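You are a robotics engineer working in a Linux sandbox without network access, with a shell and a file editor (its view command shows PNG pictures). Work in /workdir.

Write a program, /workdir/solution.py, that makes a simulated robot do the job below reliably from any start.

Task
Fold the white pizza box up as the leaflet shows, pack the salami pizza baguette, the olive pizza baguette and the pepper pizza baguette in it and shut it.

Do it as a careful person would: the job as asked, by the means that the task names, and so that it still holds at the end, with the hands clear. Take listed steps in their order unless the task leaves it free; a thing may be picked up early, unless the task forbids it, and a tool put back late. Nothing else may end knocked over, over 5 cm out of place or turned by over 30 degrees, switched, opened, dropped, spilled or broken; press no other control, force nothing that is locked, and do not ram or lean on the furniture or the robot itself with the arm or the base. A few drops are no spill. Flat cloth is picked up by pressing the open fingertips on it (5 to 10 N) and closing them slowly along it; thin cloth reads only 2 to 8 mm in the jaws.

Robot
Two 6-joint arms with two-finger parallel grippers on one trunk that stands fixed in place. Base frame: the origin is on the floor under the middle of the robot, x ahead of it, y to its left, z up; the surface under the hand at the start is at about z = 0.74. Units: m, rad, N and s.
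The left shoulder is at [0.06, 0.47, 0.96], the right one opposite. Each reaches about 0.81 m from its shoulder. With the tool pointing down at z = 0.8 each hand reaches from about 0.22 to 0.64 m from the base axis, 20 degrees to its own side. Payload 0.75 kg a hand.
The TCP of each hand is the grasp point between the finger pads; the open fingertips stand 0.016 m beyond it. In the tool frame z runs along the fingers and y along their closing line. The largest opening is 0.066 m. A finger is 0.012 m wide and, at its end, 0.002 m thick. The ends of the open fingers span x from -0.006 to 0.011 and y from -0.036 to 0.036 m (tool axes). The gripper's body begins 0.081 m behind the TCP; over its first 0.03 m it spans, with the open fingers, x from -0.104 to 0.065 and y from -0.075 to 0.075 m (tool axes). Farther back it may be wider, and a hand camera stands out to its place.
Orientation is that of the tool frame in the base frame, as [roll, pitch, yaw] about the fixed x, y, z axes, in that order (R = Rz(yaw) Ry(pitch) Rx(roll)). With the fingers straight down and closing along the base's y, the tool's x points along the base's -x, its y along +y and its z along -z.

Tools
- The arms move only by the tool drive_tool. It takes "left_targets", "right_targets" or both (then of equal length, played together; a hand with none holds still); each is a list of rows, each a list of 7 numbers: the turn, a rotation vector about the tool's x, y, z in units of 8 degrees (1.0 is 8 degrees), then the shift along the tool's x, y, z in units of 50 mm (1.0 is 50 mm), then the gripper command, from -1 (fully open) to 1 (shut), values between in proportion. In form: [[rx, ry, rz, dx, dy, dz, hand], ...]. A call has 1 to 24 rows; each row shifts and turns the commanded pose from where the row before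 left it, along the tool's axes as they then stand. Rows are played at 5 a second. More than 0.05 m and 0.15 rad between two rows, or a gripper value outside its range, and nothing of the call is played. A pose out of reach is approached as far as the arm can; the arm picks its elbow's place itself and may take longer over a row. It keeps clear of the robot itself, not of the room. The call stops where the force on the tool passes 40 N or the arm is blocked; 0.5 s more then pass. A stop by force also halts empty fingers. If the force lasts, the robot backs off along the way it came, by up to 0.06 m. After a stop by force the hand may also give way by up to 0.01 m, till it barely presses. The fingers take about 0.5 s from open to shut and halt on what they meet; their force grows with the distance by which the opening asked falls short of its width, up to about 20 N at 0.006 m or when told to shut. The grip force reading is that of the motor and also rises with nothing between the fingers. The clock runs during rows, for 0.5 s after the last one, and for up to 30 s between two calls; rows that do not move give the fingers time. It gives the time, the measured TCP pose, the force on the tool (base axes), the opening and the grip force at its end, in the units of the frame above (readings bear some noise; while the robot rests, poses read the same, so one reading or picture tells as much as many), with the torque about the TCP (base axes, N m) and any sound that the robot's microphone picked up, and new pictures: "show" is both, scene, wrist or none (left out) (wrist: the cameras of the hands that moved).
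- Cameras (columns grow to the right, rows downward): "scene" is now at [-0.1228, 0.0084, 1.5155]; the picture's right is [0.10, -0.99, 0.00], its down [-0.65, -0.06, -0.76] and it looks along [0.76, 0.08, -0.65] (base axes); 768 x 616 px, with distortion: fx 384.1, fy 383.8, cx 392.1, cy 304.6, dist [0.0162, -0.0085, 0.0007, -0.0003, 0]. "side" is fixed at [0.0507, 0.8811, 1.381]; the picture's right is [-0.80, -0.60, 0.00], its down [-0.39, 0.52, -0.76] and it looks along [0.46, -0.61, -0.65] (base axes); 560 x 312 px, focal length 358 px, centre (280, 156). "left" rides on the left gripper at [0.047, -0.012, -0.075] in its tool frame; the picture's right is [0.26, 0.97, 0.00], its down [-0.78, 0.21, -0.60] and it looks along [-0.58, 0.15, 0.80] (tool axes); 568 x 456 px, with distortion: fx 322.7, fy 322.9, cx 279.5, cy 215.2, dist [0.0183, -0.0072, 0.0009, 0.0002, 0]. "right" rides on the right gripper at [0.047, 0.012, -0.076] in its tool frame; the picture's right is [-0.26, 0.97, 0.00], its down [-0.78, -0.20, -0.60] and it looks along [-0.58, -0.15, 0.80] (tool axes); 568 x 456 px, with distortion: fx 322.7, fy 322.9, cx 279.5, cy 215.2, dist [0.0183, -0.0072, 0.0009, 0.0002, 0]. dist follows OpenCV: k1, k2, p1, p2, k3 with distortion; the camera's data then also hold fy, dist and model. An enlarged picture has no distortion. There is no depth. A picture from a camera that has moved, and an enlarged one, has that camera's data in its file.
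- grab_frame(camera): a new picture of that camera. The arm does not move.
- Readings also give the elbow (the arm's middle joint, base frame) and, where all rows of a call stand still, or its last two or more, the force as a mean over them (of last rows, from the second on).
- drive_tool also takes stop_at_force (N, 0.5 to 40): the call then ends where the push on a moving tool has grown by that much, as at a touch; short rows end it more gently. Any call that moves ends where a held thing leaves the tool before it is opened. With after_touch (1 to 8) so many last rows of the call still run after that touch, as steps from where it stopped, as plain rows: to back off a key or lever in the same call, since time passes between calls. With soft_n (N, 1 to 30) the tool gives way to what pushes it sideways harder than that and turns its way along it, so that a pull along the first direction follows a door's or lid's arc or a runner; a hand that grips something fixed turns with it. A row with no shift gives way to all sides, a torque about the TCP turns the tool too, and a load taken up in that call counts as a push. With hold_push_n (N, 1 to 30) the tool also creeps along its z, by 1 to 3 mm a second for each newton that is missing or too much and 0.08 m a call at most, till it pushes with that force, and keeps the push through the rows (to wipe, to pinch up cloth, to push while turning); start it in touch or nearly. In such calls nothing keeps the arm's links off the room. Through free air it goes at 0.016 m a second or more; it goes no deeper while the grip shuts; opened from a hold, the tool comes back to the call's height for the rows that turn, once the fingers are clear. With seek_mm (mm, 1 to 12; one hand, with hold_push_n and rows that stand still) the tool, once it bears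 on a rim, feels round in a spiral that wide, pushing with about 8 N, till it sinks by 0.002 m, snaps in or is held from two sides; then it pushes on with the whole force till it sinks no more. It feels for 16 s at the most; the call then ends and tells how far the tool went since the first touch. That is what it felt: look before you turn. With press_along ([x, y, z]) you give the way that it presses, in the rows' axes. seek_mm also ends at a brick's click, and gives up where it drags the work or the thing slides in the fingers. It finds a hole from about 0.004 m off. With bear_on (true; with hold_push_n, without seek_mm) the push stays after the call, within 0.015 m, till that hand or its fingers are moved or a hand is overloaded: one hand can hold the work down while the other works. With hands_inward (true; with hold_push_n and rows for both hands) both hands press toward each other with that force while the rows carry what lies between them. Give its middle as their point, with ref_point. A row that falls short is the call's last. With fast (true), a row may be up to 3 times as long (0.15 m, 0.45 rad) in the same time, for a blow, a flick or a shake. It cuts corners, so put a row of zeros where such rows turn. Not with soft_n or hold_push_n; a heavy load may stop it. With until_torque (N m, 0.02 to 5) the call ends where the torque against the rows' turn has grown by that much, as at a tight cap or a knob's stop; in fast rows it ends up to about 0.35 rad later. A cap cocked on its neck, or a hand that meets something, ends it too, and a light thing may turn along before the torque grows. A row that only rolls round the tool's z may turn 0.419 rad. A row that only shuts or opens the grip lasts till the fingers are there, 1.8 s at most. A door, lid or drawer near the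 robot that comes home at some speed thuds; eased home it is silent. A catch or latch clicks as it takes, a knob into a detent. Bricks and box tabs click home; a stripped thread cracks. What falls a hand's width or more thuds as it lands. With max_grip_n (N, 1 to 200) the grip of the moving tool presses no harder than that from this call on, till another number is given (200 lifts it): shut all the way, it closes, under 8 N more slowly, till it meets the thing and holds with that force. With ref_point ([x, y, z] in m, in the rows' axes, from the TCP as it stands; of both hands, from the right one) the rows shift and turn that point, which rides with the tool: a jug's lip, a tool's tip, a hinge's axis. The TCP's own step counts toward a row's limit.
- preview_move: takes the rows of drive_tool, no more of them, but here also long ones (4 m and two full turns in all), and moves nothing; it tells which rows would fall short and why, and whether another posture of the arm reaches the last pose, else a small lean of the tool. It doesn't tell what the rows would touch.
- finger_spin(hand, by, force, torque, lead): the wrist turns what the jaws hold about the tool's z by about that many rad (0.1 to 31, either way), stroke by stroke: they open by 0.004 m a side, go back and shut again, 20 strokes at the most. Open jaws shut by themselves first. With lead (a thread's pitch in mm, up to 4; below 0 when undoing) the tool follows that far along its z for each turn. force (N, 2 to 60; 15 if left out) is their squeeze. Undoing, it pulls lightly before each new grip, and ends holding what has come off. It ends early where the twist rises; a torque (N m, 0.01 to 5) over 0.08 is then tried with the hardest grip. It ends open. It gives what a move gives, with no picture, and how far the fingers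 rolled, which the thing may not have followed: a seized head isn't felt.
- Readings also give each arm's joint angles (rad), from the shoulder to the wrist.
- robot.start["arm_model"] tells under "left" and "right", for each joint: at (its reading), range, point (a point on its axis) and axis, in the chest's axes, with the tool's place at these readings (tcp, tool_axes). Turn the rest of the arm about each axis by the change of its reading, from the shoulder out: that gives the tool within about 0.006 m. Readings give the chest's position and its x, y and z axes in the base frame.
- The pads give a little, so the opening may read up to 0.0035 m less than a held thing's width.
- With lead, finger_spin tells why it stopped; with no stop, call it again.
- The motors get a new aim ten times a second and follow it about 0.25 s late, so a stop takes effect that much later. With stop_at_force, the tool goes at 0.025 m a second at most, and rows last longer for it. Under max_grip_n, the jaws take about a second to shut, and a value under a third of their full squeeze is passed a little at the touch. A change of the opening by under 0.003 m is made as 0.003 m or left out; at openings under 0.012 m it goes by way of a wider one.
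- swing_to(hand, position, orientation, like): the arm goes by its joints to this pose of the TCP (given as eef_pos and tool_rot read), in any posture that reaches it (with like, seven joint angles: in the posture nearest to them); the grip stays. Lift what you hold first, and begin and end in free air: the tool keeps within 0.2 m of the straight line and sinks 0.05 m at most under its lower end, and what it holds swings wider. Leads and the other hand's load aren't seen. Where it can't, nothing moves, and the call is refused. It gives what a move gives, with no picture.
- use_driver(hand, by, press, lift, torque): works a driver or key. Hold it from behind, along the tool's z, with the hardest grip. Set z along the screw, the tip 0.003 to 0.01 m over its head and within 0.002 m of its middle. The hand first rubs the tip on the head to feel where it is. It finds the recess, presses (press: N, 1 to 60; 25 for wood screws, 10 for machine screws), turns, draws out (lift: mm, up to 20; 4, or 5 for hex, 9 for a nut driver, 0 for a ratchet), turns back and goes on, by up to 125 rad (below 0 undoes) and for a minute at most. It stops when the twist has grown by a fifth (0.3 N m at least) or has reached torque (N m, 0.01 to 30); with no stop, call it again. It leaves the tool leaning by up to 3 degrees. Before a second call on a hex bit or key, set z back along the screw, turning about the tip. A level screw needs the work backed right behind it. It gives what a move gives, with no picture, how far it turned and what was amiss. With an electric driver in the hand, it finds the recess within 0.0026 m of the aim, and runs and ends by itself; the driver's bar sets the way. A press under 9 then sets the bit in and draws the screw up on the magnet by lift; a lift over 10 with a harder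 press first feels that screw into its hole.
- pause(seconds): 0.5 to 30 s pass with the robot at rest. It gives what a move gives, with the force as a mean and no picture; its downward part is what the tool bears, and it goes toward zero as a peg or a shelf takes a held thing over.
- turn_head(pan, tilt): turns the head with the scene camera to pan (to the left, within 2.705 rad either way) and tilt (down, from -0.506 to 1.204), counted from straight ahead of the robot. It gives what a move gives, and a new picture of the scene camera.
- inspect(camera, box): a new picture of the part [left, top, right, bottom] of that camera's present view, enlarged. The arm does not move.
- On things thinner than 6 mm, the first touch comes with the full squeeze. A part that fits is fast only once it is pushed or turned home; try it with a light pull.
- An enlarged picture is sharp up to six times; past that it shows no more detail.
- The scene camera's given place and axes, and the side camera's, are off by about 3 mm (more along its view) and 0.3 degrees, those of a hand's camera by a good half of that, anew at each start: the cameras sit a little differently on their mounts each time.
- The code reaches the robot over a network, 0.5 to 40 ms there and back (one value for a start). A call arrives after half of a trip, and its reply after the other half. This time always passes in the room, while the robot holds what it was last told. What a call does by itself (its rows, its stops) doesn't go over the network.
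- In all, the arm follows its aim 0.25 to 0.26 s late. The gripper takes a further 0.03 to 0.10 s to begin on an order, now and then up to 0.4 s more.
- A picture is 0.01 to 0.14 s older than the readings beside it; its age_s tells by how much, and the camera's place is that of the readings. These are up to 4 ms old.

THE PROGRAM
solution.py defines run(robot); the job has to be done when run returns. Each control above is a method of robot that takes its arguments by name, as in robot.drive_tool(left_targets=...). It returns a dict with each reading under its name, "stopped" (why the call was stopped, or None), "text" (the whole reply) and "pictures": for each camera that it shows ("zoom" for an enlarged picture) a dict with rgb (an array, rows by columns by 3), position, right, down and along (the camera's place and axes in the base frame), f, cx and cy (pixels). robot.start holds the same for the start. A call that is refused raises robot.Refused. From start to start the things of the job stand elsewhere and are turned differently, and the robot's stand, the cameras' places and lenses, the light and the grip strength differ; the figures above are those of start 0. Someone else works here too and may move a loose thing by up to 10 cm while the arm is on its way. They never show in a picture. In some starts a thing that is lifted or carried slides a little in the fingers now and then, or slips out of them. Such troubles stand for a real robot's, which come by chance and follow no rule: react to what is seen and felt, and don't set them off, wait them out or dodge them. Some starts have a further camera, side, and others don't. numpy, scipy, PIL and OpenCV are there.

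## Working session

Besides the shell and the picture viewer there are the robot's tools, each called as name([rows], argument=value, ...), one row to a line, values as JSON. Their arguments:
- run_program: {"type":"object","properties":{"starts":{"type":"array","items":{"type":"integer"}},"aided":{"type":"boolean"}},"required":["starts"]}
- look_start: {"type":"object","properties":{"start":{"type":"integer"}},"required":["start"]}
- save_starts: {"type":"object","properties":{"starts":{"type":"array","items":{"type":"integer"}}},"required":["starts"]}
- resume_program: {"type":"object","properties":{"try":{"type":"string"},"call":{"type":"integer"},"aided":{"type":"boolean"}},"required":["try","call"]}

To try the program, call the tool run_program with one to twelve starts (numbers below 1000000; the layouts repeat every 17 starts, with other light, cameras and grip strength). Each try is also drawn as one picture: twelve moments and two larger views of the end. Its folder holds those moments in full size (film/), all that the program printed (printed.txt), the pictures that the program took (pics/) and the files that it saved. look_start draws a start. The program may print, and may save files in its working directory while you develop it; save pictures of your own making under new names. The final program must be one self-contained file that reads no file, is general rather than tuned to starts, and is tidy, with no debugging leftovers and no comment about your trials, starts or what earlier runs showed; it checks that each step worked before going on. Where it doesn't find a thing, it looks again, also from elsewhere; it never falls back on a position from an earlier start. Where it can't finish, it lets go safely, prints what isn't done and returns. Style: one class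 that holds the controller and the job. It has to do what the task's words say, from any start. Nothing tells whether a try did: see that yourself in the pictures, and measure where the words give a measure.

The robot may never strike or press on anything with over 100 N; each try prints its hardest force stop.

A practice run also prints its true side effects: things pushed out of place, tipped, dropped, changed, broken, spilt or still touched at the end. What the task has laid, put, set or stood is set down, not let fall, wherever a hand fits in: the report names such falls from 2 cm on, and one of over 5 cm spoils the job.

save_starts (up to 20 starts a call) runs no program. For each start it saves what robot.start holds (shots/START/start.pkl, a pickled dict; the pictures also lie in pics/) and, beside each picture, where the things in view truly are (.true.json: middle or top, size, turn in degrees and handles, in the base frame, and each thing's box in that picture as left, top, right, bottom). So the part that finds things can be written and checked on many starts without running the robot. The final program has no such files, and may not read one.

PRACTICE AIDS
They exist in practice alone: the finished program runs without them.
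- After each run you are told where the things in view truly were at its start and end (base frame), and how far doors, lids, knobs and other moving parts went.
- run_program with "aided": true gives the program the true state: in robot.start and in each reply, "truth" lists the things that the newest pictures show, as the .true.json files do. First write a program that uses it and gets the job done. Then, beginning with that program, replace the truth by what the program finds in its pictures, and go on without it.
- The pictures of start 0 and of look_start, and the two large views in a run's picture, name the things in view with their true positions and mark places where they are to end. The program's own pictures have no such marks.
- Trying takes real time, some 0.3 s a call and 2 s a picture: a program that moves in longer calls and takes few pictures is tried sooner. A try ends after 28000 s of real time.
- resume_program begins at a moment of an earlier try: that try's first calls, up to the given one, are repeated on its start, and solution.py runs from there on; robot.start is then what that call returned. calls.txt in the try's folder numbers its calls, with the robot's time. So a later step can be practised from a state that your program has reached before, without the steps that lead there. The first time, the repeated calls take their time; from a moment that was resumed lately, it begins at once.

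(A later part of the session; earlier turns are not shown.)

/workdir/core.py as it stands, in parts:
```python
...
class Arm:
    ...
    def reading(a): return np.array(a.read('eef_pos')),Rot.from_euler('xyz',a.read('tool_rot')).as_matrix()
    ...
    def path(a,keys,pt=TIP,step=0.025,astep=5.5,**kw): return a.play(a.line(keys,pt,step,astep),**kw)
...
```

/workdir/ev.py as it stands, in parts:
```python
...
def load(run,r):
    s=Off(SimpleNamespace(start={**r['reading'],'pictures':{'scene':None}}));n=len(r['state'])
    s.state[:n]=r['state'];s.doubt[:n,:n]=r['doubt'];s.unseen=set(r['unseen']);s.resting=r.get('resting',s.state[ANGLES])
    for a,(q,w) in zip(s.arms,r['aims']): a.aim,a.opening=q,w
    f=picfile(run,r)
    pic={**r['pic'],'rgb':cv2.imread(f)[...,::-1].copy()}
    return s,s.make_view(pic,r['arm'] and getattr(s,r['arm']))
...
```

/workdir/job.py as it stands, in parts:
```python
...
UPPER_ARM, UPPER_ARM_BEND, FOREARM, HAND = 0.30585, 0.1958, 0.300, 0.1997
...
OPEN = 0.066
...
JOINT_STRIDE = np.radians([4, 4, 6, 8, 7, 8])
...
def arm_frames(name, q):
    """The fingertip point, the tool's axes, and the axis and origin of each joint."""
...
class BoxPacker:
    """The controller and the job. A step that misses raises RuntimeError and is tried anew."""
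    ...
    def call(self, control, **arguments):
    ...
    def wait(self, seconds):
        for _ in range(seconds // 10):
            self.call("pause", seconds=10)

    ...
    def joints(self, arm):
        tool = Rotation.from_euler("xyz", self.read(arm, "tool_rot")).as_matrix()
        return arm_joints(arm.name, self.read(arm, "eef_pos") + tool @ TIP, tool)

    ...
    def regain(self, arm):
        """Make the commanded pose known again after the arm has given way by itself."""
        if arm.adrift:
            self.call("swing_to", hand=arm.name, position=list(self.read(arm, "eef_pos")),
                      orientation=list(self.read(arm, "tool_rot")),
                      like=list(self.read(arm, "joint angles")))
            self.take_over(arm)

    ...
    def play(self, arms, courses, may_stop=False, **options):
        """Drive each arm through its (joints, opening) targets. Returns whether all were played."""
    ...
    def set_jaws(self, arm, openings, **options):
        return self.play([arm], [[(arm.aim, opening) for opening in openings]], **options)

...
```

run_program(starts=[2,12,10,7,6], aided=true)

```text
start 2: the program ran to its end; ended at 185 s after 100 calls; force stops 0; side effects: pizza carton left side is still touched; picture: runs/063_start2/film.png
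truly, at the start (base frame, m): white pizza box middle [0.461, 0.281, 0.741], turned -3.0 degrees; salami pizza baguette middle [0.536, -0.107, 0.754], turned 87.0 degrees; white pizza box inside top [0.461, 0.283, 0.743], turned -3.0 degrees; olive pizza baguette middle [0.456, -0.097, 0.754], turned 85.0 degrees; pepper pizza baguette middle [0.377, -0.086, 0.754], turned 83.0 degrees; white pizza box left side middle [0.33, 0.287, 0.741], turned to 0.0 degrees (shut 90.0, open 0.0); white pizza box front wall middle [0.455, 0.15, 0.741], turned to -0.0 degrees (shut 90.0, open 0.0); white pizza box left front ear middle [0.324, 0.155, 0.741], turned to -0.0 degrees (shut 90.0, open 0.0); white pizza box wall top middle [0.454, 0.122, 0.741], turned to -0.0 degrees (shut 90.0, open 0.0); white pizza box left back ear middle [0.336, 0.418, 0.741], turned to 0.0 degrees (shut 90.0, open 0.0); white pizza box back wall middle [0.467, 0.412, 0.741], turned to 0.0 degrees (shut 90.0, open 0.0); baking tray middle [0.456, -0.097, 0.746], turned 85.0 degrees; white pizza box inner wall middle [0.453, 0.095, 0.741], turned to 0.0 degrees (shut 90.0, open 0.0); white pizza box right side middle [0.592, 0.275, 0.741], turned to 0.0 degrees (shut 90.0, open 0.0); white pizza box right front ear middle [0.586, 0.143, 0.741], turned to -0.0 degrees (shut 90.0, open 0.0); white pizza box right back ear middle [0.598, 0.406, 0.741], turned to 0.0 degrees (shut 90.0, open 0.0)
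truly, at the end (base frame, m): white pizza box middle [0.527, 0.239, 0.741], turned -3.0 degrees; salami pizza baguette middle [0.536, -0.107, 0.754], turned 87.0 degrees; white pizza box inside top [0.527, 0.241, 0.743], turned -3.0 degrees; olive pizza baguette middle [0.456, -0.097, 0.754], turned 85.0 degrees; pepper pizza baguette middle [0.377, -0.086, 0.754], turned 83.0 degrees; white pizza box left side middle [0.401, 0.245, 0.756], turned to 37.3 degrees (shut 90.0, open 0.0); white pizza box left back ear middle [0.408, 0.376, 0.756], turned to 0.1 degrees (shut 90.0, open 0.0); white pizza box left front ear middle [0.394, 0.113, 0.756], turned to -0.1 degrees (shut 90.0, open 0.0); white pizza box back wall middle [0.533, 0.37, 0.741], turned to 0.0 degrees (shut 90.0, open 0.0); white pizza box front wall middle [0.52, 0.108, 0.742], turned to 0.1 degrees (shut 90.0, open 0.0); white pizza box wall top middle [0.519, 0.08, 0.742], turned to -0.0 degrees (shut 90.0, open 0.0); white pizza box inner wall middle [0.517, 0.053, 0.742], turned to 0.0 degrees (shut 90.0, open 0.0); white pizza box left lid wing middle [0.419, 0.506, 0.742], turned to 0.2 degrees (shut 90.0, open 0.0); white pizza box right side middle [0.658, 0.233, 0.742], turned to 0.2 degrees (shut 90.0, open 0.0); white pizza box lid middle [0.54, 0.496, 0.742], turned to -0.0 degrees (shut 90.0, open 0.0); white pizza box right back ear middle [0.664, 0.363, 0.742], turned to 0.2 degrees (shut 90.0, open 0.0)
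truly, parts that move: white pizza box left side turns from 90 (shut) to 0 (open) degrees: 0 at the start, 0 to 61.4 on the way, 37.3 at the end; white pizza box front wall turns from 90 (shut) to 0 (open) degrees: -0 at the start, -0 to 0.2 on the way, 0.1 at the end; white pizza box left front ear turns from 90 (shut) to 0 (open) degrees: -0 at the start, -0.1 to 0.1 on the way, -0.1 at the end; white pizza box wall top turns from 90 (shut) to 0 (open) degrees: -0 at the start, -0 to -0 on the way, -0 at the end; white pizza box left back ear turns from 90 (shut) to 0 (open) degrees: 0 at the start, 0 to 0.2 on the way, 0.1 at the end; white pizza box back wall turns from 90 (shut) to 0 (open) degrees: 0 at the start, -0.1 to 0.1 on the way, 0 at the end; white pizza box inner wall turns from 90 (shut) to 0 (open) degrees: 0 at the start, 0 to 0 on the way, 0 at the end; white pizza box right side turns from 90 (shut) to 0 (open) degrees: 0 at the start, 0 to 0.2 on the way, 0.2 at the end
Trying to raise the near side wall: the left hand doesn't hold the card.
Trying to raise the near side wall: the left hand doesn't hold the card.
Trying to raise the near side wall: the left hand doesn't hold the card.
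dev stop at call 100

start 12: the program ran to its end; ended at 984 s after 449 calls; force stops 0; side effects: none; picture: runs/063_start12/film.png
truly, at the start (base frame, m): white pizza box middle [0.452, 0.034, 0.741], turned -3.0 degrees; salami pizza baguette middle [0.438, -0.314, 0.754], turned -82.0 degrees; white pizza box inside top [0.452, 0.035, 0.743], turned -3.0 degrees; olive pizza baguette middle [0.518, -0.308, 0.754], turned -84.0 degrees; pepper pizza baguette middle [0.598, -0.303, 0.754], turned -86.0 degrees; white pizza box inner wall middle [0.442, -0.153, 0.741], turned to 0.0 degrees (shut 90.0, open 0.0); white pizza box wall top middle [0.443, -0.125, 0.741], turned to -0.0 degrees (shut 90.0, open 0.0); white pizza box left front ear middle [0.314, -0.092, 0.741], turned to -0.0 degrees (shut 90.0, open 0.0); white pizza box left side middle [0.321, 0.041, 0.741], turned to 0.0 degrees (shut 90.0, open 0.0); white pizza box front wall middle [0.445, -0.098, 0.741], turned to -0.0 degrees (shut 90.0, open 0.0); baking tray middle [0.518, -0.308, 0.746], turned -84.0 degrees; white pizza box left back ear middle [0.328, 0.171, 0.741], turned to 0.0 degrees (shut 90.0, open 0.0); white pizza box back wall middle [0.459, 0.165, 0.741], turned to -0.0 degrees (shut 90.0, open 0.0); white pizza box right front ear middle [0.575, -0.106, 0.741], turned to -0.0 degrees (shut 90.0, open 0.0); white pizza box left lid wing middle [0.345, 0.3, 0.741], turned to 0.0 degrees (shut 90.0, open 0.0); white pizza box right side middle [0.583, 0.026, 0.741], turned to 0.0 degrees (shut 90.0, open 0.0)
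truly, at the end (base frame, m): white pizza box middle [0.376, 0.088, 0.742], turned 1.0 degrees; salami pizza baguette middle [0.438, -0.314, 0.754], turned -82.0 degrees; white pizza box inside top [0.376, 0.09, 0.743], turned 1.0 degrees; olive pizza baguette middle [0.518, -0.308, 0.754], turned -84.0 degrees; pepper pizza baguette middle [0.598, -0.303, 0.754], turned -86.0 degrees; green shorts middle [0.472, 0.678, 0.777], its own corners (two of the hem, then the upper outer ends) [[0.42, 0.688, 0.745], [0.422, 0.57, 0.745], [0.53, 0.554, 0.747], [0.561, 0.703, 0.747]], the middle of its top edge [0.487, 0.6, 0.745], 18% lying open; blue t-shirt middle [0.49, -0.595, 0.779], its own corners (two of the hem, then the upper outer ends) [[0.41, -0.59, 0.746], [0.485, -0.572, 0.745], [0.507, -0.693, 0.745], [0.429, -0.522, 0.747]], the middle of its top edge [0.582, -0.648, 0.746], 17% lying open; red tub middle [0.471, 0.672, 0.777], turned -91.0 degrees; white tub middle [0.481, -0.605, 0.777], turned -90.0 degrees; white pizza box lid flap middle [0.37, 0.467, 0.742], turned to 0.0 degrees (shut 90.0, open 0.0); white pizza box left lid wing middle [0.25, 0.347, 0.742], turned to 0.0 degrees (shut 90.0, open 0.0); white pizza box lid middle [0.372, 0.346, 0.741], turned to 0.1 degrees (shut 90.0, open 0.0); white pizza box right lid wing middle [0.493, 0.351, 0.742], turned to 0.8 degrees (shut 90.0, open 0.0)
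truly, parts that move: white pizza box inner wall turns from 90 (shut) to 0 (open) degrees: 0 at the start, 0 to 110.7 on the way, 98.5 at the end; white pizza box wall top turns from 90 (shut) to 0 (open) degrees: -0 at the start, -0.2 to 98 on the way, 80.5 at the end; white pizza box left front ear turns from 90 (shut) to 0 (open) degrees: -0 at the start, -16.2 to 146.5 on the way, 89.6 at the end; white pizza box left side turns from 90 (shut) to 0 (open) degrees: 0 at the start, 0 to 143.2 on the way, 88.8 at the end; white pizza box front wall turns from 90 (shut) to 0 (open) degrees: -0 at the start, -0.8 to 91 on the way, 89.5 at the end; white pizza box left back ear turns from 90 (shut) to 0 (open) degrees: 0 at the start, -16.7 to 150.9 on the way, 84.3 at the end; white pizza box back wall turns from 90 (shut) to 0 (open) degrees: -0 at the start, -2.4 to 12.3 on the way, -0.1 at the end; white pizza box right front ear turns from 90 (shut) to 0 (open) degrees: -0 at the start, -12.5 to 156.4 on the way, 89.6 at the end
Trying to lock the front wall: the arm was stopped: out of reach.
Trying to lock the front wall: the left arm doesn't reach.
dev stop at call 449

start 10: the program ran to its end; ended at 727 s after 323 calls; force stops 1, the hardest at 40 N; side effects: none; picture: runs/063_start10/film.png
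truly, at the start (base frame, m): white pizza box middle [0.466, 0.331, 0.741], turned -5.0 degrees; salami pizza baguette middle [0.556, -0.006, 0.754], turned 103.0 degrees; white pizza box inside top [0.466, 0.333, 0.743], turned -5.0 degrees; olive pizza baguette middle [0.477, -0.018, 0.754], turned 101.0 degrees; pepper pizza baguette middle [0.398, -0.029, 0.754], turned 99.0 degrees; white pizza box left side middle [0.335, 0.341, 0.741], turned to 0.0 degrees (shut 90.0, open 0.0); white pizza box left front ear middle [0.325, 0.209, 0.741], turned to -0.0 degrees (shut 90.0, open 0.0); white pizza box front wall middle [0.456, 0.2, 0.741], turned to -0.0 degrees (shut 90.0, open 0.0); white pizza box wall top middle [0.453, 0.172, 0.741], turned to -0.0 degrees (shut 90.0, open 0.0); white pizza box inner wall middle [0.451, 0.145, 0.741], turned to 0.0 degrees (shut 90.0, open 0.0); white pizza box left back ear middle [0.346, 0.472, 0.741], turned to 0.0 degrees (shut 90.0, open 0.0); white pizza box back wall middle [0.476, 0.462, 0.741], turned to -0.0 degrees (shut 90.0, open 0.0); white pizza box right side middle [0.597, 0.32, 0.741], turned to 0.0 degrees (shut 90.0, open 0.0); baking tray middle [0.477, -0.018, 0.746], turned 101.0 degrees; white pizza box right front ear middle [0.586, 0.188, 0.741], turned to -0.0 degrees (shut 90.0, open 0.0); white pizza box right back ear middle [0.607, 0.451, 0.741], turned to 0.0 degrees (shut 90.0, open 0.0)
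truly, at the end (base frame, m): white pizza box middle [0.406, 0.241, 0.741], turned 1.0 degrees; salami pizza baguette middle [0.556, -0.006, 0.754], turned 103.0 degrees; white pizza box inside top [0.406, 0.242, 0.743], turned 1.0 degrees; olive pizza baguette middle [0.477, -0.018, 0.754], turned 101.0 degrees; pepper pizza baguette middle [0.398, -0.029, 0.754], turned 99.0 degrees; white pizza box lid flap middle [0.401, 0.62, 0.742], turned to 0.1 degrees (shut 90.0, open 0.0); white pizza box left lid wing middle [0.281, 0.5, 0.742], turned to 0.6 degrees (shut 90.0, open 0.0); white pizza box lid middle [0.402, 0.498, 0.742], turned to -0.7 degrees (shut 90.0, open 0.0); white pizza box left back ear middle [0.325, 0.346, 0.767], turned to 84.2 degrees (shut 90.0, open 0.0); white pizza box right lid wing middle [0.524, 0.503, 0.742], turned to 1.0 degrees (shut 90.0, open 0.0); white pizza box back wall middle [0.404, 0.372, 0.742], turned to 0.6 degrees (shut 90.0, open 0.0); white pizza box right back ear middle [0.484, 0.348, 0.767], turned to 83.9 degrees (shut 90.0, open 0.0); blue t-shirt middle [0.49, -0.295, 0.779], its own corners (two of the hem, then the upper outer ends) [[0.409, -0.29, 0.746], [0.485, -0.272, 0.745], [0.506, -0.393, 0.745], [0.429, -0.222, 0.747]], the middle of its top edge [0.582, -0.348, 0.746], 17% lying open; white tub middle [0.481, -0.305, 0.777], turned -90.0 degrees
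truly, parts that move: white pizza box left side turns from 90 (shut) to 0 (open) degrees: 0 at the start, 0 to 137 on the way, 88.8 at the end; white pizza box left front ear turns from 90 (shut) to 0 (open) degrees: -0 at the start, -3.8 to 157.4 on the way, 89.6 at the end; white pizza box front wall turns from 90 (shut) to 0 (open) degrees: -0 at the start, -1.5 to 90.6 on the way, 89.5 at the end; white pizza box wall top turns from 90 (shut) to 0 (open) degrees: -0 at the start, -0.2 to 97.9 on the way, 80.1 at the end; white pizza box inner wall turns from 90 (shut) to 0 (open) degrees: 0 at the start, -0.1 to 110.2 on the way, 98.9 at the end; white pizza box left back ear turns from 90 (shut) to 0 (open) degrees: 0 at the start, -3.9 to 149.8 on the way, 84.2 at the end; white pizza box back wall turns from 90 (shut) to 0 (open) degrees: -0 at the start, -1.4 to 13.7 on the way, 0.6 at the end; white pizza box right side turns from 90 (shut) to 0 (open) degrees: 0 at the start, 0 to 144.9 on the way, 88.8 at the end
Trying to raise the near side wall: the left hand doesn't hold the card.
Trying to raise the near side wall: the arm was stopped: stopped in row 4 (left hand): the force on the tool passed its limit at 40 N (the readings are from after the stop); the commanded pose is now the measured one.
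dev stop at call 323

start 7: the program ran to its end; ended at 190 s after 101 calls; force stops 0; side effects: none; picture: runs/063_start7/film.png
truly, at the start (base frame, m): white pizza box middle [0.522, 0.278, 0.741], turned -16.0 degrees; salami pizza baguette middle [0.427, -0.048, 0.754], turned -94.0 degrees; white pizza box inside top [0.522, 0.279, 0.743], turned -16.0 degrees; olive pizza baguette middle [0.507, -0.059, 0.754], turned -96.0 degrees; pepper pizza baguette middle [0.586, -0.07, 0.754], turned -98.0 degrees; white pizza box left side middle [0.396, 0.313, 0.741], turned to 0.0 degrees (shut 90.0, open 0.0); baking tray middle [0.507, -0.059, 0.746], turned -96.0 degrees; white pizza box left front ear middle [0.36, 0.186, 0.741], turned to -0.0 degrees (shut 90.0, open 0.0); white pizza box left back ear middle [0.431, 0.439, 0.741], turned to 0.0 degrees (shut 90.0, open 0.0); white pizza box front wall middle [0.486, 0.151, 0.741], turned to -0.0 degrees (shut 90.0, open 0.0); white pizza box back wall middle [0.558, 0.404, 0.741], turned to -0.0 degrees (shut 90.0, open 0.0); white pizza box wall top middle [0.479, 0.125, 0.741], turned to -0.0 degrees (shut 90.0, open 0.0); white pizza box inner wall middle [0.471, 0.098, 0.741], turned to 0.0 degrees (shut 90.0, open 0.0); white pizza box right side middle [0.648, 0.242, 0.741], turned to 0.0 degrees (shut 90.0, open 0.0); blue t-shirt middle [0.54, -0.345, 0.779], its own corners (two of the hem, then the upper outer ends) [[0.459, -0.34, 0.746], [0.535, -0.322, 0.745], [0.556, -0.443, 0.745], [0.479, -0.272, 0.747]], the middle of its top edge [0.632, -0.398, 0.746], 17% lying open; white tub middle [0.531, -0.355, 0.777], turned -90.0 degrees
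truly, at the end (base frame, m): white pizza box middle [0.568, 0.273, 0.741], turned -12.0 degrees; salami pizza baguette middle [0.427, -0.048, 0.754], turned -94.0 degrees; white pizza box inside top [0.569, 0.274, 0.743], turned -12.0 degrees; olive pizza baguette middle [0.507, -0.059, 0.754], turned -96.0 degrees; pepper pizza baguette middle [0.586, -0.07, 0.754], turned -98.0 degrees; white pizza box left side middle [0.441, 0.3, 0.748], turned to 14.4 degrees (shut 90.0, open 0.0); white pizza box left front ear middle [0.413, 0.171, 0.748], turned to 0.0 degrees (shut 90.0, open 0.0); white pizza box left back ear middle [0.469, 0.428, 0.748], turned to 0.5 degrees (shut 90.0, open 0.0); white pizza box front wall middle [0.54, 0.144, 0.742], turned to 0.2 degrees (shut 90.0, open 0.0); white pizza box wall top middle [0.535, 0.117, 0.742], turned to -0.1 degrees (shut 90.0, open 0.0); white pizza box back wall middle [0.597, 0.401, 0.741], turned to -0.0 degrees (shut 90.0, open 0.0); white pizza box inner wall middle [0.529, 0.09, 0.742], turned to -0.0 degrees (shut 90.0, open 0.0); white pizza box right side middle [0.697, 0.244, 0.742], turned to 0.1 degrees (shut 90.0, open 0.0); white pizza box right front ear middle [0.668, 0.115, 0.742], turned to 0.3 degrees (shut 90.0, open 0.0); white pizza box left lid wing middle [0.506, 0.553, 0.742], turned to 0.4 degrees (shut 90.0, open 0.0); white pizza box right back ear middle [0.724, 0.372, 0.742], turned to 0.1 degrees (shut 90.0, open 0.0)
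truly, parts that move: white pizza box left side turns from 90 (shut) to 0 (open) degrees: 0 at the start, 0 to 57.9 on the way, 14.4 at the end; white pizza box left front ear turns from 90 (shut) to 0 (open) degrees: -0 at the start, -0 to -0 on the way, 0 at the end; white pizza box left back ear turns from 90 (shut) to 0 (open) degrees: 0 at the start, 0 to 0.6 on the way, 0.5 at the end; white pizza box front wall turns from 90 (shut) to 0 (open) degrees: -0 at the start, -0 to 0.2 on the way, 0.2 at the end; white pizza box back wall turns from 90 (shut) to 0 (open) degrees: -0 at the start, -0 to 0.6 on the way, -0 at the end; white pizza box wall top turns from 90 (shut) to 0 (open) degrees: -0 at the start, -0.1 to -0 on the way, -0.1 at the end; white pizza box inner wall turns from 90 (shut) to 0 (open) degrees: 0 at the start, 0 to 0 on the way, -0 at the end; white pizza box right side turns from 90 (shut) to 0 (open) degrees: 0 at the start, 0 to 0.1 on the way, 0.1 at the end
Trying to raise the near side wall: the left hand doesn't hold the card.
Trying to raise the near side wall: the left hand doesn't hold the card.
Trying to raise the near side wall: the left hand doesn't hold the card.
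dev stop at call 101

start 6: the program ran to its end; ended at 210 s after 108 calls; force stops 0; side effects: pizza carton left side is still touched; picture: runs/063_start6/film.png
truly, at the start (base frame, m): white pizza box middle [0.462, 0.227, 0.741], turned 19.0 degrees; salami pizza baguette middle [0.414, -0.111, 0.754], turned -88.0 degrees; white pizza box inside top [0.462, 0.228, 0.743], turned 19.0 degrees; olive pizza baguette middle [0.494, -0.113, 0.754], turned -90.0 degrees; pepper pizza baguette middle [0.574, -0.116, 0.754], turned -92.0 degrees; white pizza box left side middle [0.338, 0.185, 0.741], turned to 0.0 degrees (shut 90.0, open 0.0); white pizza box left back ear middle [0.297, 0.309, 0.741], turned to 0.0 degrees (shut 90.0, open 0.0); white pizza box left front ear middle [0.38, 0.059, 0.741], turned to 0.0 degrees (shut 90.0, open 0.0); baking tray middle [0.494, -0.113, 0.746], turned -90.0 degrees; white pizza box back wall middle [0.421, 0.351, 0.741], turned to -0.0 degrees (shut 90.0, open 0.0); white pizza box front wall middle [0.504, 0.102, 0.741], turned to -0.0 degrees (shut 90.0, open 0.0); white pizza box wall top middle [0.513, 0.076, 0.741], turned to -0.0 degrees (shut 90.0, open 0.0); white pizza box inner wall middle [0.521, 0.05, 0.741], turned to 0.0 degrees (shut 90.0, open 0.0); white pizza box left lid wing middle [0.264, 0.435, 0.741], turned to 0.0 degrees (shut 90.0, open 0.0)
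truly, at the end (base frame, m): white pizza box middle [0.514, 0.258, 0.741], turned 21.0 degrees; salami pizza baguette middle [0.414, -0.111, 0.754], turned -88.0 degrees; white pizza box inside top [0.514, 0.26, 0.743], turned 21.0 degrees; olive pizza baguette middle [0.494, -0.113, 0.754], turned -90.0 degrees; pepper pizza baguette middle [0.574, -0.116, 0.754], turned -92.0 degrees; white pizza box left side middle [0.402, 0.215, 0.762], turned to 55.5 degrees (shut 90.0, open 0.0); white pizza box left front ear middle [0.45, 0.091, 0.762], turned to -0.1 degrees (shut 90.0, open 0.0); white pizza box left back ear middle [0.355, 0.336, 0.762], turned to 0.3 degrees (shut 90.0, open 0.0); white pizza box front wall middle [0.562, 0.136, 0.742], turned to 0.1 degrees (shut 90.0, open 0.0); white pizza box back wall middle [0.467, 0.381, 0.741], turned to 0.0 degrees (shut 90.0, open 0.0); white pizza box wall top middle [0.572, 0.11, 0.742], turned to 0.0 degrees (shut 90.0, open 0.0); white pizza box inner wall middle [0.582, 0.084, 0.742], turned to -0.0 degrees (shut 90.0, open 0.0); white pizza box right side middle [0.637, 0.306, 0.742], turned to 0.3 degrees (shut 90.0, open 0.0); white pizza box left lid wing middle [0.307, 0.457, 0.742], turned to 0.1 degrees (shut 90.0, open 0.0); white pizza box right front ear middle [0.684, 0.182, 0.742], turned to 0.2 degrees (shut 90.0, open 0.0); white pizza box lid middle [0.421, 0.498, 0.742], turned to -0.0 degrees (shut 90.0, open 0.0)
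truly, parts that move: white pizza box left side turns from 90 (shut) to 0 (open) degrees: 0 at the start, 0 to 59.3 on the way, 55.5 at the end; white pizza box left back ear turns from 90 (shut) to 0 (open) degrees: 0 at the start, 0 to 0.4 on the way, 0.3 at the end; white pizza box left front ear turns from 90 (shut) to 0 (open) degrees: 0 at the start, -0.1 to 0 on the way, -0.1 at the end; white pizza box back wall turns from 90 (shut) to 0 (open) degrees: -0 at the start, -0.1 to 0.2 on the way, 0 at the end; white pizza box front wall turns from 90 (shut) to 0 (open) degrees: -0 at the start, -0.1 to 0.2 on the way, 0.1 at the end; white pizza box wall top turns from 90 (shut) to 0 (open) degrees: -0 at the start, -0 to -0 on the way, 0 at the end; white pizza box inner wall turns from 90 (shut) to 0 (open) degrees: 0 at the start, -0.1 to 0 on the way, -0 at the end; white pizza box left lid wing turns from 90 (shut) to 0 (open) degrees: 0 at the start, 0 to 0.1 on the way, 0.1 at the end
Trying to raise the near side wall: the left hand doesn't hold the card.
Trying to raise the near side wall: the left hand doesn't hold the card.
Trying to raise the near side wall: the left hand doesn't hold the card.
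dev stop at call 108
```

```bash
cd /workdir && cat > lg.py <<'EOF'
import sys,re
run=sys.argv[1];a=int(sys.argv[2]) if len(sys.argv)>2 else 0;b=int(sys.argv[3]) if len(sys.argv)>3 else 9999;mode=sys.argv[4] if len(sys.argv)>4 else 'a'
L=[l.rstrip() for l in open('runs/%s/log.txt'%run)];prev=None;out=[]
for l in L:
    m=re.match(r' *(\d+) +(\d+) (.*)',l)
    if not m: out.append(l);continue
    n=int(m[1]);t=m[3].strip()
    if not a<=n<=b: continue
    if mode=='s' and not re.match(r'==|--|MISS|text|CHECK|LOOK.*(!!|FAIL)|HAND.*FAIL|back_off|[a-z_]*(side|ear|front|lid|wing|flap|tray|blank|pack|arrange)\b',t): continue
    if mode=='m' and t[0]=='.': continue
    t=re.sub(r'\s+',' ',t).replace('[ ','[').replace('. ',' ').replace('.]',']').replace(' ]',']')
    if t.startswith('HAND'): t=t.split(' joints')[0]
    t=re.sub(r' \(\d+\.\ds\)','',t)
    if mode!='v' and re.match(r' [lr] 1 at',t) and out and re.match(r'\d+  [lr] 1 at',out[-1]): out.pop()
    out.append('%d %s'%(n,t[:250]))
print('\n'.join(out))
EOF
python3 lg.py 063_start2 29 100; python3 lg.py 063_start10 0 999 s
```

```text
29 CHECKPOINT 1 call 29
29 == 1 raise the near side wall
29 start_near_side
29 -- -1 bring the blank to the table's edge
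29 drag_blank
29 approach left [-20 85 11]
30  l 16 at [-24 87.5 60.6] off [-4 2.5 -5.4] 0.9° w 60.1/60 F [3 -0 3]
31 LOOK ok 0.99 box [462 282] -2.3 err [0.9 1.2] 0.4 |
32 HAND left ok 1.00 tip moved [0.2 -0.8 -0.1]
33  l 1 at [-25.1 86.8 58.9] off [-5.1 1.8 -7.1] 1.0° w 60.1/60 F [9 -4 -2]
34  l 5 at [-25.9 87.5 5.5] off [-5.9 2.5 -5.5] 0.9° w 60.1/60 F [3 -0 4]
37  l 1 at [-20.1 85.5 10.1] off [-0.1 0.5 -0.9] 0.1° w 60.1/60 F [-2 1 -6]
37 drag left [-34 -40 0] 8
37 press_down left 8
38  l 10 at [-13 83.5 4.3] off [7 -1.5 -6.7] 1.7° w 60.1/60 F [-9 3 15] hold_push_n
39  l 8 at [-34.2 44.6 4.5] off [17.8 0.8 -6.5] 2.9° w 59.4/60 F [12 2 10] hold_push_n
40  l 2 at [-42.8 39.4 4.6] off [20 -2.1 -6.4] 3.5° w 60.1/60 F [12 -0 10] hold_push_n
41  l 1 at [-44.4 39.5 4.7] off [20.7 -4.8 -6.3] 3.8° w 60.1/60 F [13 -4 11] hold_push_n
43  l 3 at [-49.2 41.1 56.1] off [-4.7 1.7 -8.6] 1.2° w 60.1/60 F [-3 1 -6]
44  l 17 at [-131.7 354.7 304.9] off [0.7 -1.8 -6] 1.2° w 60.1/60 F [-0 -0 -6]
45 LOOK ok 0.99 box [429 240] -4.0 err [0.5 1.1] -0.0 |
45 approach left [-130 10 1] [-130 10 66]
46  l 23 at [-132 12.6 61.6] off [-1.8 3 -4.7] 1.0° w 60.1/60 F [1 -1 4]
47 LOOK ok 1.00 box [429 240] -4.0 err [0.7 1] 0.2 |
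48 HAND left ok 0.99 tip moved [-1.5 -0.3 -0.4]
49  l 1 at [-132.4 12 61.3] off [-2.2 2.5 -4.9] 1.0° w 60.1/60 F [-5 4 1]
50  l 6 at [-132.5 12.5 -2.9] off [-2.3 3 -4.2] 1.0° w 59.9/60 F [1 -1 6]
53  l 1 at [-130.7 8.4 0.4] off [-0.5 -1.1 -0.8] 0.8° w 60.1/60 F [-1 -1 -5]
53 press_down left 6
54  l 10 at [-125.1 3.4 -4] off [5.2 -6.1 -5.3] 2.2° w 60.2/60 F [-6 6 11] hold_push_n
55  l 6 at [-121.5 2.4 -3.2] off [4.8 -7.1 -5.4] 2.1° w 53.3/44 F [-4 3 7] hold_push_n max_grip_n
56  l 15 at [-114.8 2.8 19.6] off [5.4 -6.7 -6.9] 3.0° w 45.1/44 F [-7 2 14] hold_push_n
57  l 9 at [-130.2 10.7 48.8] off [-2.6 1.2 -19.2] 0.5° w 65.5/66 F [7 -6 -4] max_grip_n
60  l 26 at [-144.1 355.2 309.2] off [-1.2 -0.4 -1.1] 0.9° w 65.5/66 F [-3 -1 -2]
62 LOOK ok 0.99 box [437 243] -4.0 err [0.7 0.9] 0.0 |NS 27/?
62 crease_side near
62 approach left [-134 7 3]
63  l 22 at [-136.7 9.7 56] off [-3 3 -2.5] 0.9° w 50.5/50 F [3 -1 3]
64 LOOK ok 1.00 box [437 243] -4.0 err [1 1.1] 0.3 |NS 27/27
65 HAND left ok 0.98 tip moved [-0.1 -0.2 0.1]
66  l 1 at [-138.4 9.2 54.7] off [-4.6 2.5 -3.8] 1.0° w 50.5/50 F [-1 2 3]
67  l 5 at [-135.8 7.6 4.9] off [-2.1 0.8 1.4] 0.7° w 49.3/50 F [-2 1 19]
68  l 1 at [-134.1 6.2 4.5] off [-0.4 -0.6 1] 0.3° w 49.0/50 F [-4 2 24]
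69  l 15 at [-105.4 5.2 28.6] off [-0.4 -1.6 -2.2] 0.3° w 10.4/0 F [-10 5 10]
69 MISS the left hand doesn't hold the card < check_pinch < crease_side < raise_near_side
69 back_off
70  l 3 at [-105.7 6.9 25.2] off [-0.4 1.8 -3.4] 0.5° w 25.5/25 F [-5 2 2] max_grip_n
71  l 6 at [-104.9 8.2 90.6] off [0.3 3 -8] 1.0° w 25.3/25 F [-2 1 -6]
73  l 20 at [-151.2 352.8 303] off [-0.6 0.6 -7.5] 1.2° w 28.4/30 F [1 -0 -6]
73 find_box
75 LOOK ok 1.00 box [470 242] -3.1 err [1.4 1.6] -0.1 |NS 27/?
76 LOOK ok 0.99 box [469 242] -3.2 err [0.5 1] -0.2 |NS 27/?
76 crease_side near
76 approach left [-133 8 4]
77  l 21 at [-137.3 11.3 52.7] off [-3.8 3.2 -5.8] 0.7° w 50.4/50 F [3 -1 4]
78 LOOK ok 1.00 box [469 242] -3.2 err [0.6 1.3] 0.2 |NS 27/28
79 HAND left ok 0.97 tip moved [-0.2 -0 0.1]
80  l 1 at [-138 11.5 52.4] off [-4.5 3.3 -6.1] 0.7° w 50.4/50 F [3 -1 3]
81  l 5 at [-135.3 9.7 4.6] off [-1.8 1.5 1.1] 0.5° w 49.6/50 F [-2 4 18]
82  l 1 at [-133.6 8.8 4.3] off [-0.1 0.6 0.8] 0.4° w 49.4/50 F [-8 7 20]
83  l 15 at [-108.2 7.6 26.7] off [-3.2 -0.6 -3.5] 0.4° w 11.3/0 F [-10 4 10]
83 MISS the left hand doesn't hold the card < check_pinch < crease_side < raise_near_side
83 back_off
84  l 3 at [-108.2 10.3 24] off [0 2.7 -2.7] 0.6° w 26.5/26 F [-6 4 1] max_grip_n
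85  l 6 at [-109.2 11.1 89] off [-1.4 3.5 -7.7] 1.1° w 26.5/26 F [-1 1 -7]
87  l 20 at [-177.3 354 305] off [0.2 -0 -5.6] 1.2° w 29.4/30 F [0 -1 -6]
87 find_box
89 LOOK ok 1.00 box [497 244] -2.8 err [1.5 1.6] 0.2 |NS 27/?
90 LOOK ok 0.99 box [496 244] -2.8 err [0.6 1.2] 0.2 |NS 27/?
90 crease_side near
90 approach left [-133 6 4]
91  l 21 at [-136.5 8.5 52.7] off [-3 2.5 -5.8] 0.7° w 49.4/50 F [2 -2 3]
92 LOOK ok 0.99 box [496 244] -2.8 err [0.8 1.4] 0.3 |NS 27/28
93 HAND left ok 0.96 tip moved [0 -0 0.1]
94  l 1 at [-137.8 8.7 51] off [-4.4 2.7 -7.5] 1.0° w 49.4/50 F [-1 1 3]
95  l 5 at [-136.3 7.4 4.7] off [-2.9 1.4 1.2] 0.5° w 48.2/50 F [-6 4 20]
98  l 1 at [-131.8 5.2 4.1] off [1.7 -0.8 0.6] 0.5° w 47.7/50 F [-14 8 23]
99  l 15 at [-107.7 4.9 23.2] off [-2.7 -1.1 -7] 0.6° w 13.0/0 F [-11 4 8]
99 MISS the left hand doesn't hold the card < check_pinch < crease_side < raise_near_side
99 back_off
100 film true box [527 239] -2.8 NS37
0 == 0 survey the table
28 CHECKPOINT 1 call 28
28 == 1 raise the near side wall
28 start_near_side
28 -- -1 bring the blank to the table's edge
28 drag_blank
59 crease_side near
66 MISS the left hand doesn't hold the card < check_pinch < crease_side < raise_near_side
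66 back_off
73 crease_side near
81 text: stopped in row 4 (left hand): the force on the tool passed its limit at 40 N (the readings are from after the stop); the commanded pose is now the measured one ['stopped in row 4 (left hand): the force on the tool passed its limit at 40 N (the 
81 MISS the arm was stopped: stopped in row 4 (left hand): the force on the tool passed its limit at 40 N (the readings are from after the stop); the commanded pose is now the measured one < play < play < follow < crease_side < raise_near_side
81 back_off
89 start_near_side
89 -- -1 bring the blank to the table's edge
89 drag_blank
120 crease_side near
140 CHECKPOINT 2 call 140
140 == 2 raise the far side wall
140 start_far_side
164 crease_side far
188 CHECKPOINT 3 call 188
188 == 3 set the near side wall upright
189 CHECKPOINT 4 call 189
189 == 4 fold the ears in
189 restore_blank
198 fold_back_ear far
201 HAND left FAIL 0.54 tip moved [0 0 0]
216 fold_back_ear near
234 fold_front_ear far
237 HAND left FAIL 0.57 tip moved [0 0 0]
248 fold_front_ear near
251 HAND left FAIL 0.25 tip moved [0 0 0]
268 CHECKPOINT 5 call 268
268 == 5 lock the front wall
268 lock_front
268 restore_blank
268 raise_front
271 HAND left FAIL 0.30 tip moved [0 0 0]
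293 LOOK FAIL 0.70 box [402 243] 0.0 err [-5.6 2.6] -0.8 |NS 77/90!! FS 87/91 NB 85/84 FB 85/84 NF 90/89 FF 91/92 FW 90/87 WT 75/96!! IW 13/12 unseen ['IW', 'WT', 'FW']
294 LOOK ok 0.69 box [404 243] 0.6 err [-4 2] -0.2 |NS 79/90!! FS 87/91 NB 87/84 FB 83/84 NF 90/89 FF 91/92 FW 88/87 WT 73/96!! IW 13/12
297 HAND left FAIL 0.70 tip moved [0 0 0]
315 text: None ['heard: click, click']
```

```bash
cd /workdir && cat > lagfit.py <<'EOF'
import sys,glob,pickle
from job import *
np.set_printoptions(precision=2,suppress=True,linewidth=190)
D=[]
for run in sys.argv[1:]:
    for r in pickle.load(open(run+'/rec.pkl','rb')):
        if r['kind']=='lag' and not r['adrift'] and ('travel' in r['by'] or r['by'][-2:]==['approach','follow']) and np.abs(r['way']).min()>0: r['run']=run;D.append(r)
print(len(D))
A=np.array([r['aim'] for r in D]);S=np.array([r['sent'] for r in D]);W=np.array([r['way'] for r in D]);Q=np.array([r['q'] for r in D]);tr=np.array(['travel' in r['by'] for r in D])
lag=np.degrees(S-Q);res=np.degrees(A-Q)
out=UPPER_ARM*np.sin(A[:,1]+UPPER_ARM_BEND)+FOREARM*np.sin(A[:,1]+A[:,2])-.42
for run in sys.argv[1:]:
    for arm in('left','right'):
        m=np.array([r['run']==run and r['arm']==arm for r in D])
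        if m.any(): print(run,arm,m.sum(),'res mean',res[m].mean(0),'sd',res[m].std(0))
FK=[arm_frames(r['arm'],r['aim']) for r in D]
def grav(r,f,j):
    p,R,ax,o=f;c=p-R[:,2]*0.12;mid=(o[2]+o[3])/2
    return [np.cross(c-o[j],[0,0,-1])@ax[j]]+([np.cross(mid-o[j],[0,0,-1])@ax[j]] if j<3 else [])
for name,m in(('travel',tr),('follow',~tr)):
  print(name,m.sum())
  for j in range(6):
    X=np.c_[np.ones(len(D)),out,W[:,j],W[:,j]*out];c=np.linalg.lstsq(X[m],lag[m,j],rcond=None)[0]
    G=np.array([grav(r,f,j)[0] for r,f in zip(D,FK)]);X2=np.c_[np.ones(len(D)),G,W[:,j],W[:,j]*np.abs(G)];c2=np.linalg.lstsq(X2[m],lag[m,j],rcond=None)[0]
    print(j,c,'sd %.2f'%(lag[m,j]-X[m]@c).std(),'| grav',c2,'sd %.2f'%(lag[m,j]-X2[m]@c2).std(),'old rms %.2f'%np.sqrt((res[m,j]**2).mean()))
EOF
python3 lagfit.py runs/063*
```

```text
203
runs/063_start10 left 50 res mean [ 0.03 -0.59 -0.5  -0.09  0.2   0.11] sd [0.25 0.41 0.43 0.28 0.37 0.4 ]
runs/063_start10 right 12 res mean [ 0.23 -0.4  -1.02 -0.53  0.38  0.54] sd [0.43 0.48 0.56 0.46 0.32 0.61]
runs/063_start12 left 59 res mean [ 0.16 -0.43 -0.66 -0.19  0.34  0.28] sd [0.38 0.43 0.6  0.47 0.44 0.56]
runs/063_start12 right 21 res mean [ 0.06 -0.76 -0.38 -0.04  0.03  0.09] sd [0.23 0.3  0.36 0.42 0.29 0.44]
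runs/063_start2 left 16 res mean [ 0.01 -0.58 -0.45  0.06  0.14 -0.04] sd [0.13 0.23 0.33 0.18 0.36 0.25]
runs/063_start2 right 3 res mean [-0.02 -0.61 -0.52 -0.02  0.04 -0.07] sd [0.08 0.34 0.19 0.13 0.04 0.13]
runs/063_start6 left 19 res mean [ 0.04 -0.74 -0.37 -0.07  0.14  0.1 ] sd [0.18 0.18 0.28 0.17 0.24 0.22]
runs/063_start6 right 3 res mean [-0.03 -0.45 -0.86  0.28  0.12 -0.12] sd [0.06 0.22 0.49 0.15 0.2  0.21]
runs/063_start7 left 17 res mean [-0.   -0.66 -0.47 -0.03  0.1  -0.13] sd [0.17 0.21 0.32 0.25 0.34 0.27]
runs/063_start7 right 3 res mean [-0.02 -0.76 -0.39 -0.08 -0.07  0.04] sd [0.13 0.28 0.57 0.1  0.44 0.17]
travel 146
0 [ 0.09 -0.57  0.11  0.07] sd 0.30 | grav [0.13 0.   0.07 0.  ] sd 0.30 old rms 0.34
1 [-0.99 -2.39  1.11  2.27] sd 0.29 | grav [-0.   -2.34  0.16  2.27] sd 0.29 old rms 0.70
2 [-0.44 -0.02  0.51  0.72] sd 0.39 | grav [ 0.29 -2.76  0.22  0.77] sd 0.38 old rms 0.70
3 [-0.11  0.61  0.15  0.11] sd 0.34 | grav [-0.19 -9.18  0.09 -0.26] sd 0.33 old rms 0.38
4 [ 0.05  0.04  0.23 -0.4 ] sd 0.32 | grav [ 0.06 -0.5   0.27 -1.43] sd 0.32 old rms 0.40
5 [ 0.1  -0.93  0.15  0.53] sd 0.44 | grav [  0.16 -46.02   0.07 282.02] sd 0.45 old rms 0.49
follow 57
0 [-0.05 -0.39  0.15  0.37] sd 0.16 | grav [-0.06  0.    0.16  0.  ] sd 0.16 old rms 0.17
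1 [-0.99 -0.64  0.99  0.48] sd 0.32 | grav [-0.82 -0.39  0.83  0.38] sd 0.32 old rms 0.66
2 [-0.46 -2.19  0.23 -0.1 ] sd 0.40 | grav [ 1.17 -6.49  0.29 -0.34] sd 0.37 old rms 0.82
3 [-0.07 -0.2   0.03 -0.27] sd 0.35 | grav [-0.09 -9.87  0.04 -7.9 ] sd 0.35 old rms 0.43
4 [0.18 0.65 0.23 0.32] sd 0.33 | grav [0.18 4.16 0.24 1.15] sd 0.32 old rms 0.51
5 [ 0.07  0.38  0.05 -1.07] sd 0.43 | grav [   0.09   74.98    0.16 -581.1 ] sd 0.44 old rms 0.47
```

```bash
cd /workdir && cat > solution.py <<'EOF'
import sys; sys.path.insert(0,'/workdir')
from job import *
import pickle,time
def run(robot):
    s=BoxPacker(robot);a=s.left;out=[];rng=np.random.default_rng(1)
    def timed(name,f):
        t=time.time();t0=s.reading['time_s'];f();print(name,'real %.1f sim %.1f'%(time.time()-t,s.reading['time_s']-t0))
    def go(q):
        n=int(np.linalg.norm((q-a.aim)/JOINT_STRIDE))+1
        s.play([a],[[(a.aim+(q-a.aim)*k/n,OPEN) for k in range(1,n+1)]]);out.append(('go',a.aim,a.sent,a.way,s.joints(a)))
    r=robot.preview_move(left_targets=[[0,0,0,0,0,0.1,-1]]);print({k:v for k,v in r.items() if k!='pictures'})
    P=[np.radians(x) for x in([10,20,85,10,75,0],[25,5,80,-10,85,30],[0,25,65,0,85,-20])]
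    for k in range(7):
        if k:
            m0=s.joints(a);a.adrift=True;s.regain(a);out.append(('swing',m0,s.joints(a)))
            if k==1: print(s.reading['text'][:600])
        for i in (0,1,2,1,0)[:3+k%3]: go(P[i])
    timed('go',lambda:go(P[2]));timed('pause',lambda:s.wait(10));timed('zoom',lambda:s.call('inspect',camera='scene',box=[100,100,400,340]));timed('grab',lambda:s.call('grab_frame',camera='left'))
    timed('still',lambda:s.set_jaws(a,[OPEN]*24))
    pickle.dump(out,open('out.pkl','wb'))
EOF
```

```text
(no output)
```

run_program(starts=[2], aided=true)

```text
start 2: the program ran to its end; ended at 82 s after 39 calls; force stops 0; side effects: none; picture: runs/064_start2/film.png
truly, at the start (base frame, m): white pizza box middle [0.461, 0.281, 0.741], turned -3.0 degrees; salami pizza baguette middle [0.536, -0.107, 0.754], turned 87.0 degrees; white pizza box inside top [0.461, 0.283, 0.743], turned -3.0 degrees; olive pizza baguette middle [0.456, -0.097, 0.754], turned 85.0 degrees; pepper pizza baguette middle [0.377, -0.086, 0.754], turned 83.0 degrees; white pizza box left side middle [0.33, 0.287, 0.741], turned to 0.0 degrees (shut 90.0, open 0.0); white pizza box front wall middle [0.455, 0.15, 0.741], turned to -0.0 degrees (shut 90.0, open 0.0); white pizza box left front ear middle [0.324, 0.155, 0.741], turned to -0.0 degrees (shut 90.0, open 0.0); white pizza box wall top middle [0.454, 0.122, 0.741], turned to -0.0 degrees (shut 90.0, open 0.0); white pizza box left back ear middle [0.336, 0.418, 0.741], turned to 0.0 degrees (shut 90.0, open 0.0); white pizza box back wall middle [0.467, 0.412, 0.741], turned to 0.0 degrees (shut 90.0, open 0.0); baking tray middle [0.456, -0.097, 0.746], turned 85.0 degrees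; white pizza box inner wall middle [0.453, 0.095, 0.741], turned to 0.0 degrees (shut 90.0, open 0.0); white pizza box right side middle [0.592, 0.275, 0.741], turned to 0.0 degrees (shut 90.0, open 0.0); white pizza box right front ear middle [0.586, 0.143, 0.741], turned to -0.0 degrees (shut 90.0, open 0.0); white pizza box right back ear middle [0.598, 0.406, 0.741], turned to 0.0 degrees (shut 90.0, open 0.0)
truly, at the end (base frame, m): white pizza box middle [0.461, 0.281, 0.741], turned -3.0 degrees; salami pizza baguette middle [0.536, -0.107, 0.754], turned 87.0 degrees; white pizza box inside top [0.461, 0.283, 0.743], turned -3.0 degrees; olive pizza baguette middle [0.456, -0.097, 0.754], turned 85.0 degrees; pepper pizza baguette middle [0.377, -0.086, 0.754], turned 83.0 degrees; white pizza box right lid wing middle [0.594, 0.536, 0.741], turned to 0.0 degrees (shut 90.0, open 0.0); white pizza box right back ear middle [0.598, 0.406, 0.741], turned to 0.0 degrees (shut 90.0, open 0.0); white pizza box lid middle [0.472, 0.538, 0.741], turned to 0.0 degrees (shut 90.0, open 0.0); white pizza box back wall middle [0.467, 0.412, 0.741], turned to 0.0 degrees (shut 90.0, open 0.0); white pizza box right side middle [0.592, 0.275, 0.741], turned to 0.0 degrees (shut 90.0, open 0.0); white pizza box lid flap middle [0.478, 0.66, 0.741], turned to 0.0 degrees (shut 90.0, open 0.0); white pizza box left lid wing middle [0.351, 0.547, 0.741], turned to 0.0 degrees (shut 90.0, open 0.0); white pizza box left back ear middle [0.336, 0.418, 0.741], turned to 0.0 degrees (shut 90.0, open 0.0); baking tray middle [0.456, -0.097, 0.746], turned 85.0 degrees; white pizza box left front ear middle [0.324, 0.155, 0.741], turned to -0.0 degrees (shut 90.0, open 0.0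); white pizza box inner wall middle [0.453, 0.095, 0.741], turned to 0.0 degrees (shut 90.0, open 0.0)
truly, parts that move: white pizza box left side turns from 90 (shut) to 0 (open) degrees: 0 at the start, 0 to 0 on the way, 0 at the end; white pizza box front wall turns from 90 (shut) to 0 (open) degrees: -0 at the start, -0 to -0 on the way, -0 at the end; white pizza box left front ear turns from 90 (shut) to 0 (open) degrees: -0 at the start, -0 to -0 on the way, -0 at the end; white pizza box wall top turns from 90 (shut) to 0 (open) degrees: -0 at the start, -0 to -0 on the way, -0 at the end; white pizza box left back ear turns from 90 (shut) to 0 (open) degrees: 0 at the start, 0 to 0 on the way, 0 at the end; white pizza box back wall turns from 90 (shut) to 0 (open) degrees: 0 at the start, 0 to 0 on the way, 0 at the end; white pizza box inner wall turns from 90 (shut) to 0 (open) degrees: 0 at the start, 0 to 0 on the way, 0 at the end; white pizza box right side turns from 90 (shut) to 0 (open) degrees: 0 at the start, 0 to 0 on the way, 0 at the end
[0.324, 0.155, 0.741], 'handles': [[0.333, 0.132, 0.741]], 'moves': 'turns', 'axis': [-1.0, 0.04, 0.0], 'pivot': [0.325, 0.184, 0.741], 'now': -0.0, 'shut_open': [90.0, 0.0]}, {'name': 'white pizza box wall top', 'centre': [0.454, 0.122, 0.741], 'moves': 'turns', 'axis': [-1.0, 0.04, 0.0], 'pivot': [0.454, 0.126, 0.741], 'now': -0.0, 'shut_open': [90.0, 0.0]}, {'name': 'white pizza box left back ear', 'centre': [0.336, 0.418, 0.741], 'handles': [[0.347, 0.438, 0.741]], 'moves': 'turns', 'axis': [1.0, -0.04, 0.0], 'pivot': [0.334, 0.39, 0.741], 'now': 0.0, 'shut_open': [90.0, 0.0]}, {'name': 'white pizza box back wall', 'centre': [0.467, 0.412, 0.741], 'moves': 'turns', 'axis': [1.0, -0.04, 0.0], 'pivot': [0.466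, 0.388, 0.741], 'now': 0.0, 'shut_open': [90.0, 0.0]}, {'name': 'baking tray', 'centre': [0.456, -0.097, 0.746], 'size': [0.2, 0.25, 0.012], 'yaw': 85.0, 'tilt': 0, 'foot_top_z': [0.74, 0.752]}, {'name': 'white pizza box inner wall', 'centre': [0.453, 0.095, 0.741], 'handles': [[0.452, 0.079, 0.741]], 'moves': 'turns', 'axis': [-1.0, 0.04, 0.0], 'pivot': [0.454, 0.119, 0.741], 'now': 0.0, 'shut_open': [90.0, 0.0]}, {'name': 'white pizza box right side', 'centre': [0.592, 0.275, 0.741], 'moves': 'turns', 'axis': [-0.04, -1.0, 0.0], 'pivot': [0.567, 0.276, 0.741], 'now': 0.0, 'shut_open': [90.0, 0.0]}, {'name': 'white pizza box right front ear', 'centre': [0.586, 0.143, 0.741], 'handles': [[0.581, 0.12, 0.741]], 'moves': 'turns', 'axis': [-1.0, 0.04, 0.0], 'pivot': [0.588, 0.172, 0.741], 'now': -0.0, 'shut_open': [90.0, 0.0]}, {'name': 'white pizza box right back ear', 'centre': [0.598, 0.406, 0.741], 'handles': [[0.594, 0.427, 0.741]], 'moves': 'turns', 'axis': [1.0, -0.04, 0.0], 'pivot': [0.597, 0.378, 0.741], 'now': 0.0, 'shut_open': [90.0, 0.0]}]}
time_s: 7.7
left_eef_pos: [0.556, 0.4693, 1.002]
left_tool_rot: [3.131, 0.071, 2.792]
left_contact_force: [-2.2, 0.5, 1.5]
left_torque: [0.01, -0.18, -0.02]
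left_grip_width: 0.0659
left_gripper_force: 0.1
left_joint angles: [-0.005, 0.442, 0.0, 1.145, 0.014, 1.485, -0.354]
left_elbow: [0.242, 0.471, 1.2059]
right_eef_pos: [0.2849, -0.0543, 1.0466]
right_tool_rot: [-3.133, -0.005, -3.14]
right_contact_force: [-1.5, -3.6, -2.0]
right_torque: [0.14, -0.04, -0.02]
right_grip_width: 0.0659
right_gripper_force: 0.0
right_joint angles: [1.075, 0.421, 0.0, 1.026, 0.002, 1.705, 1.072]
right_elbow: [0.1
go real 1.1 sim 0.8
pause real 13.6 sim 10.5
zoom real 1.7 sim 0.0
grab real 0.8 sim 0.0
still real 4.8 sim 5.3
```

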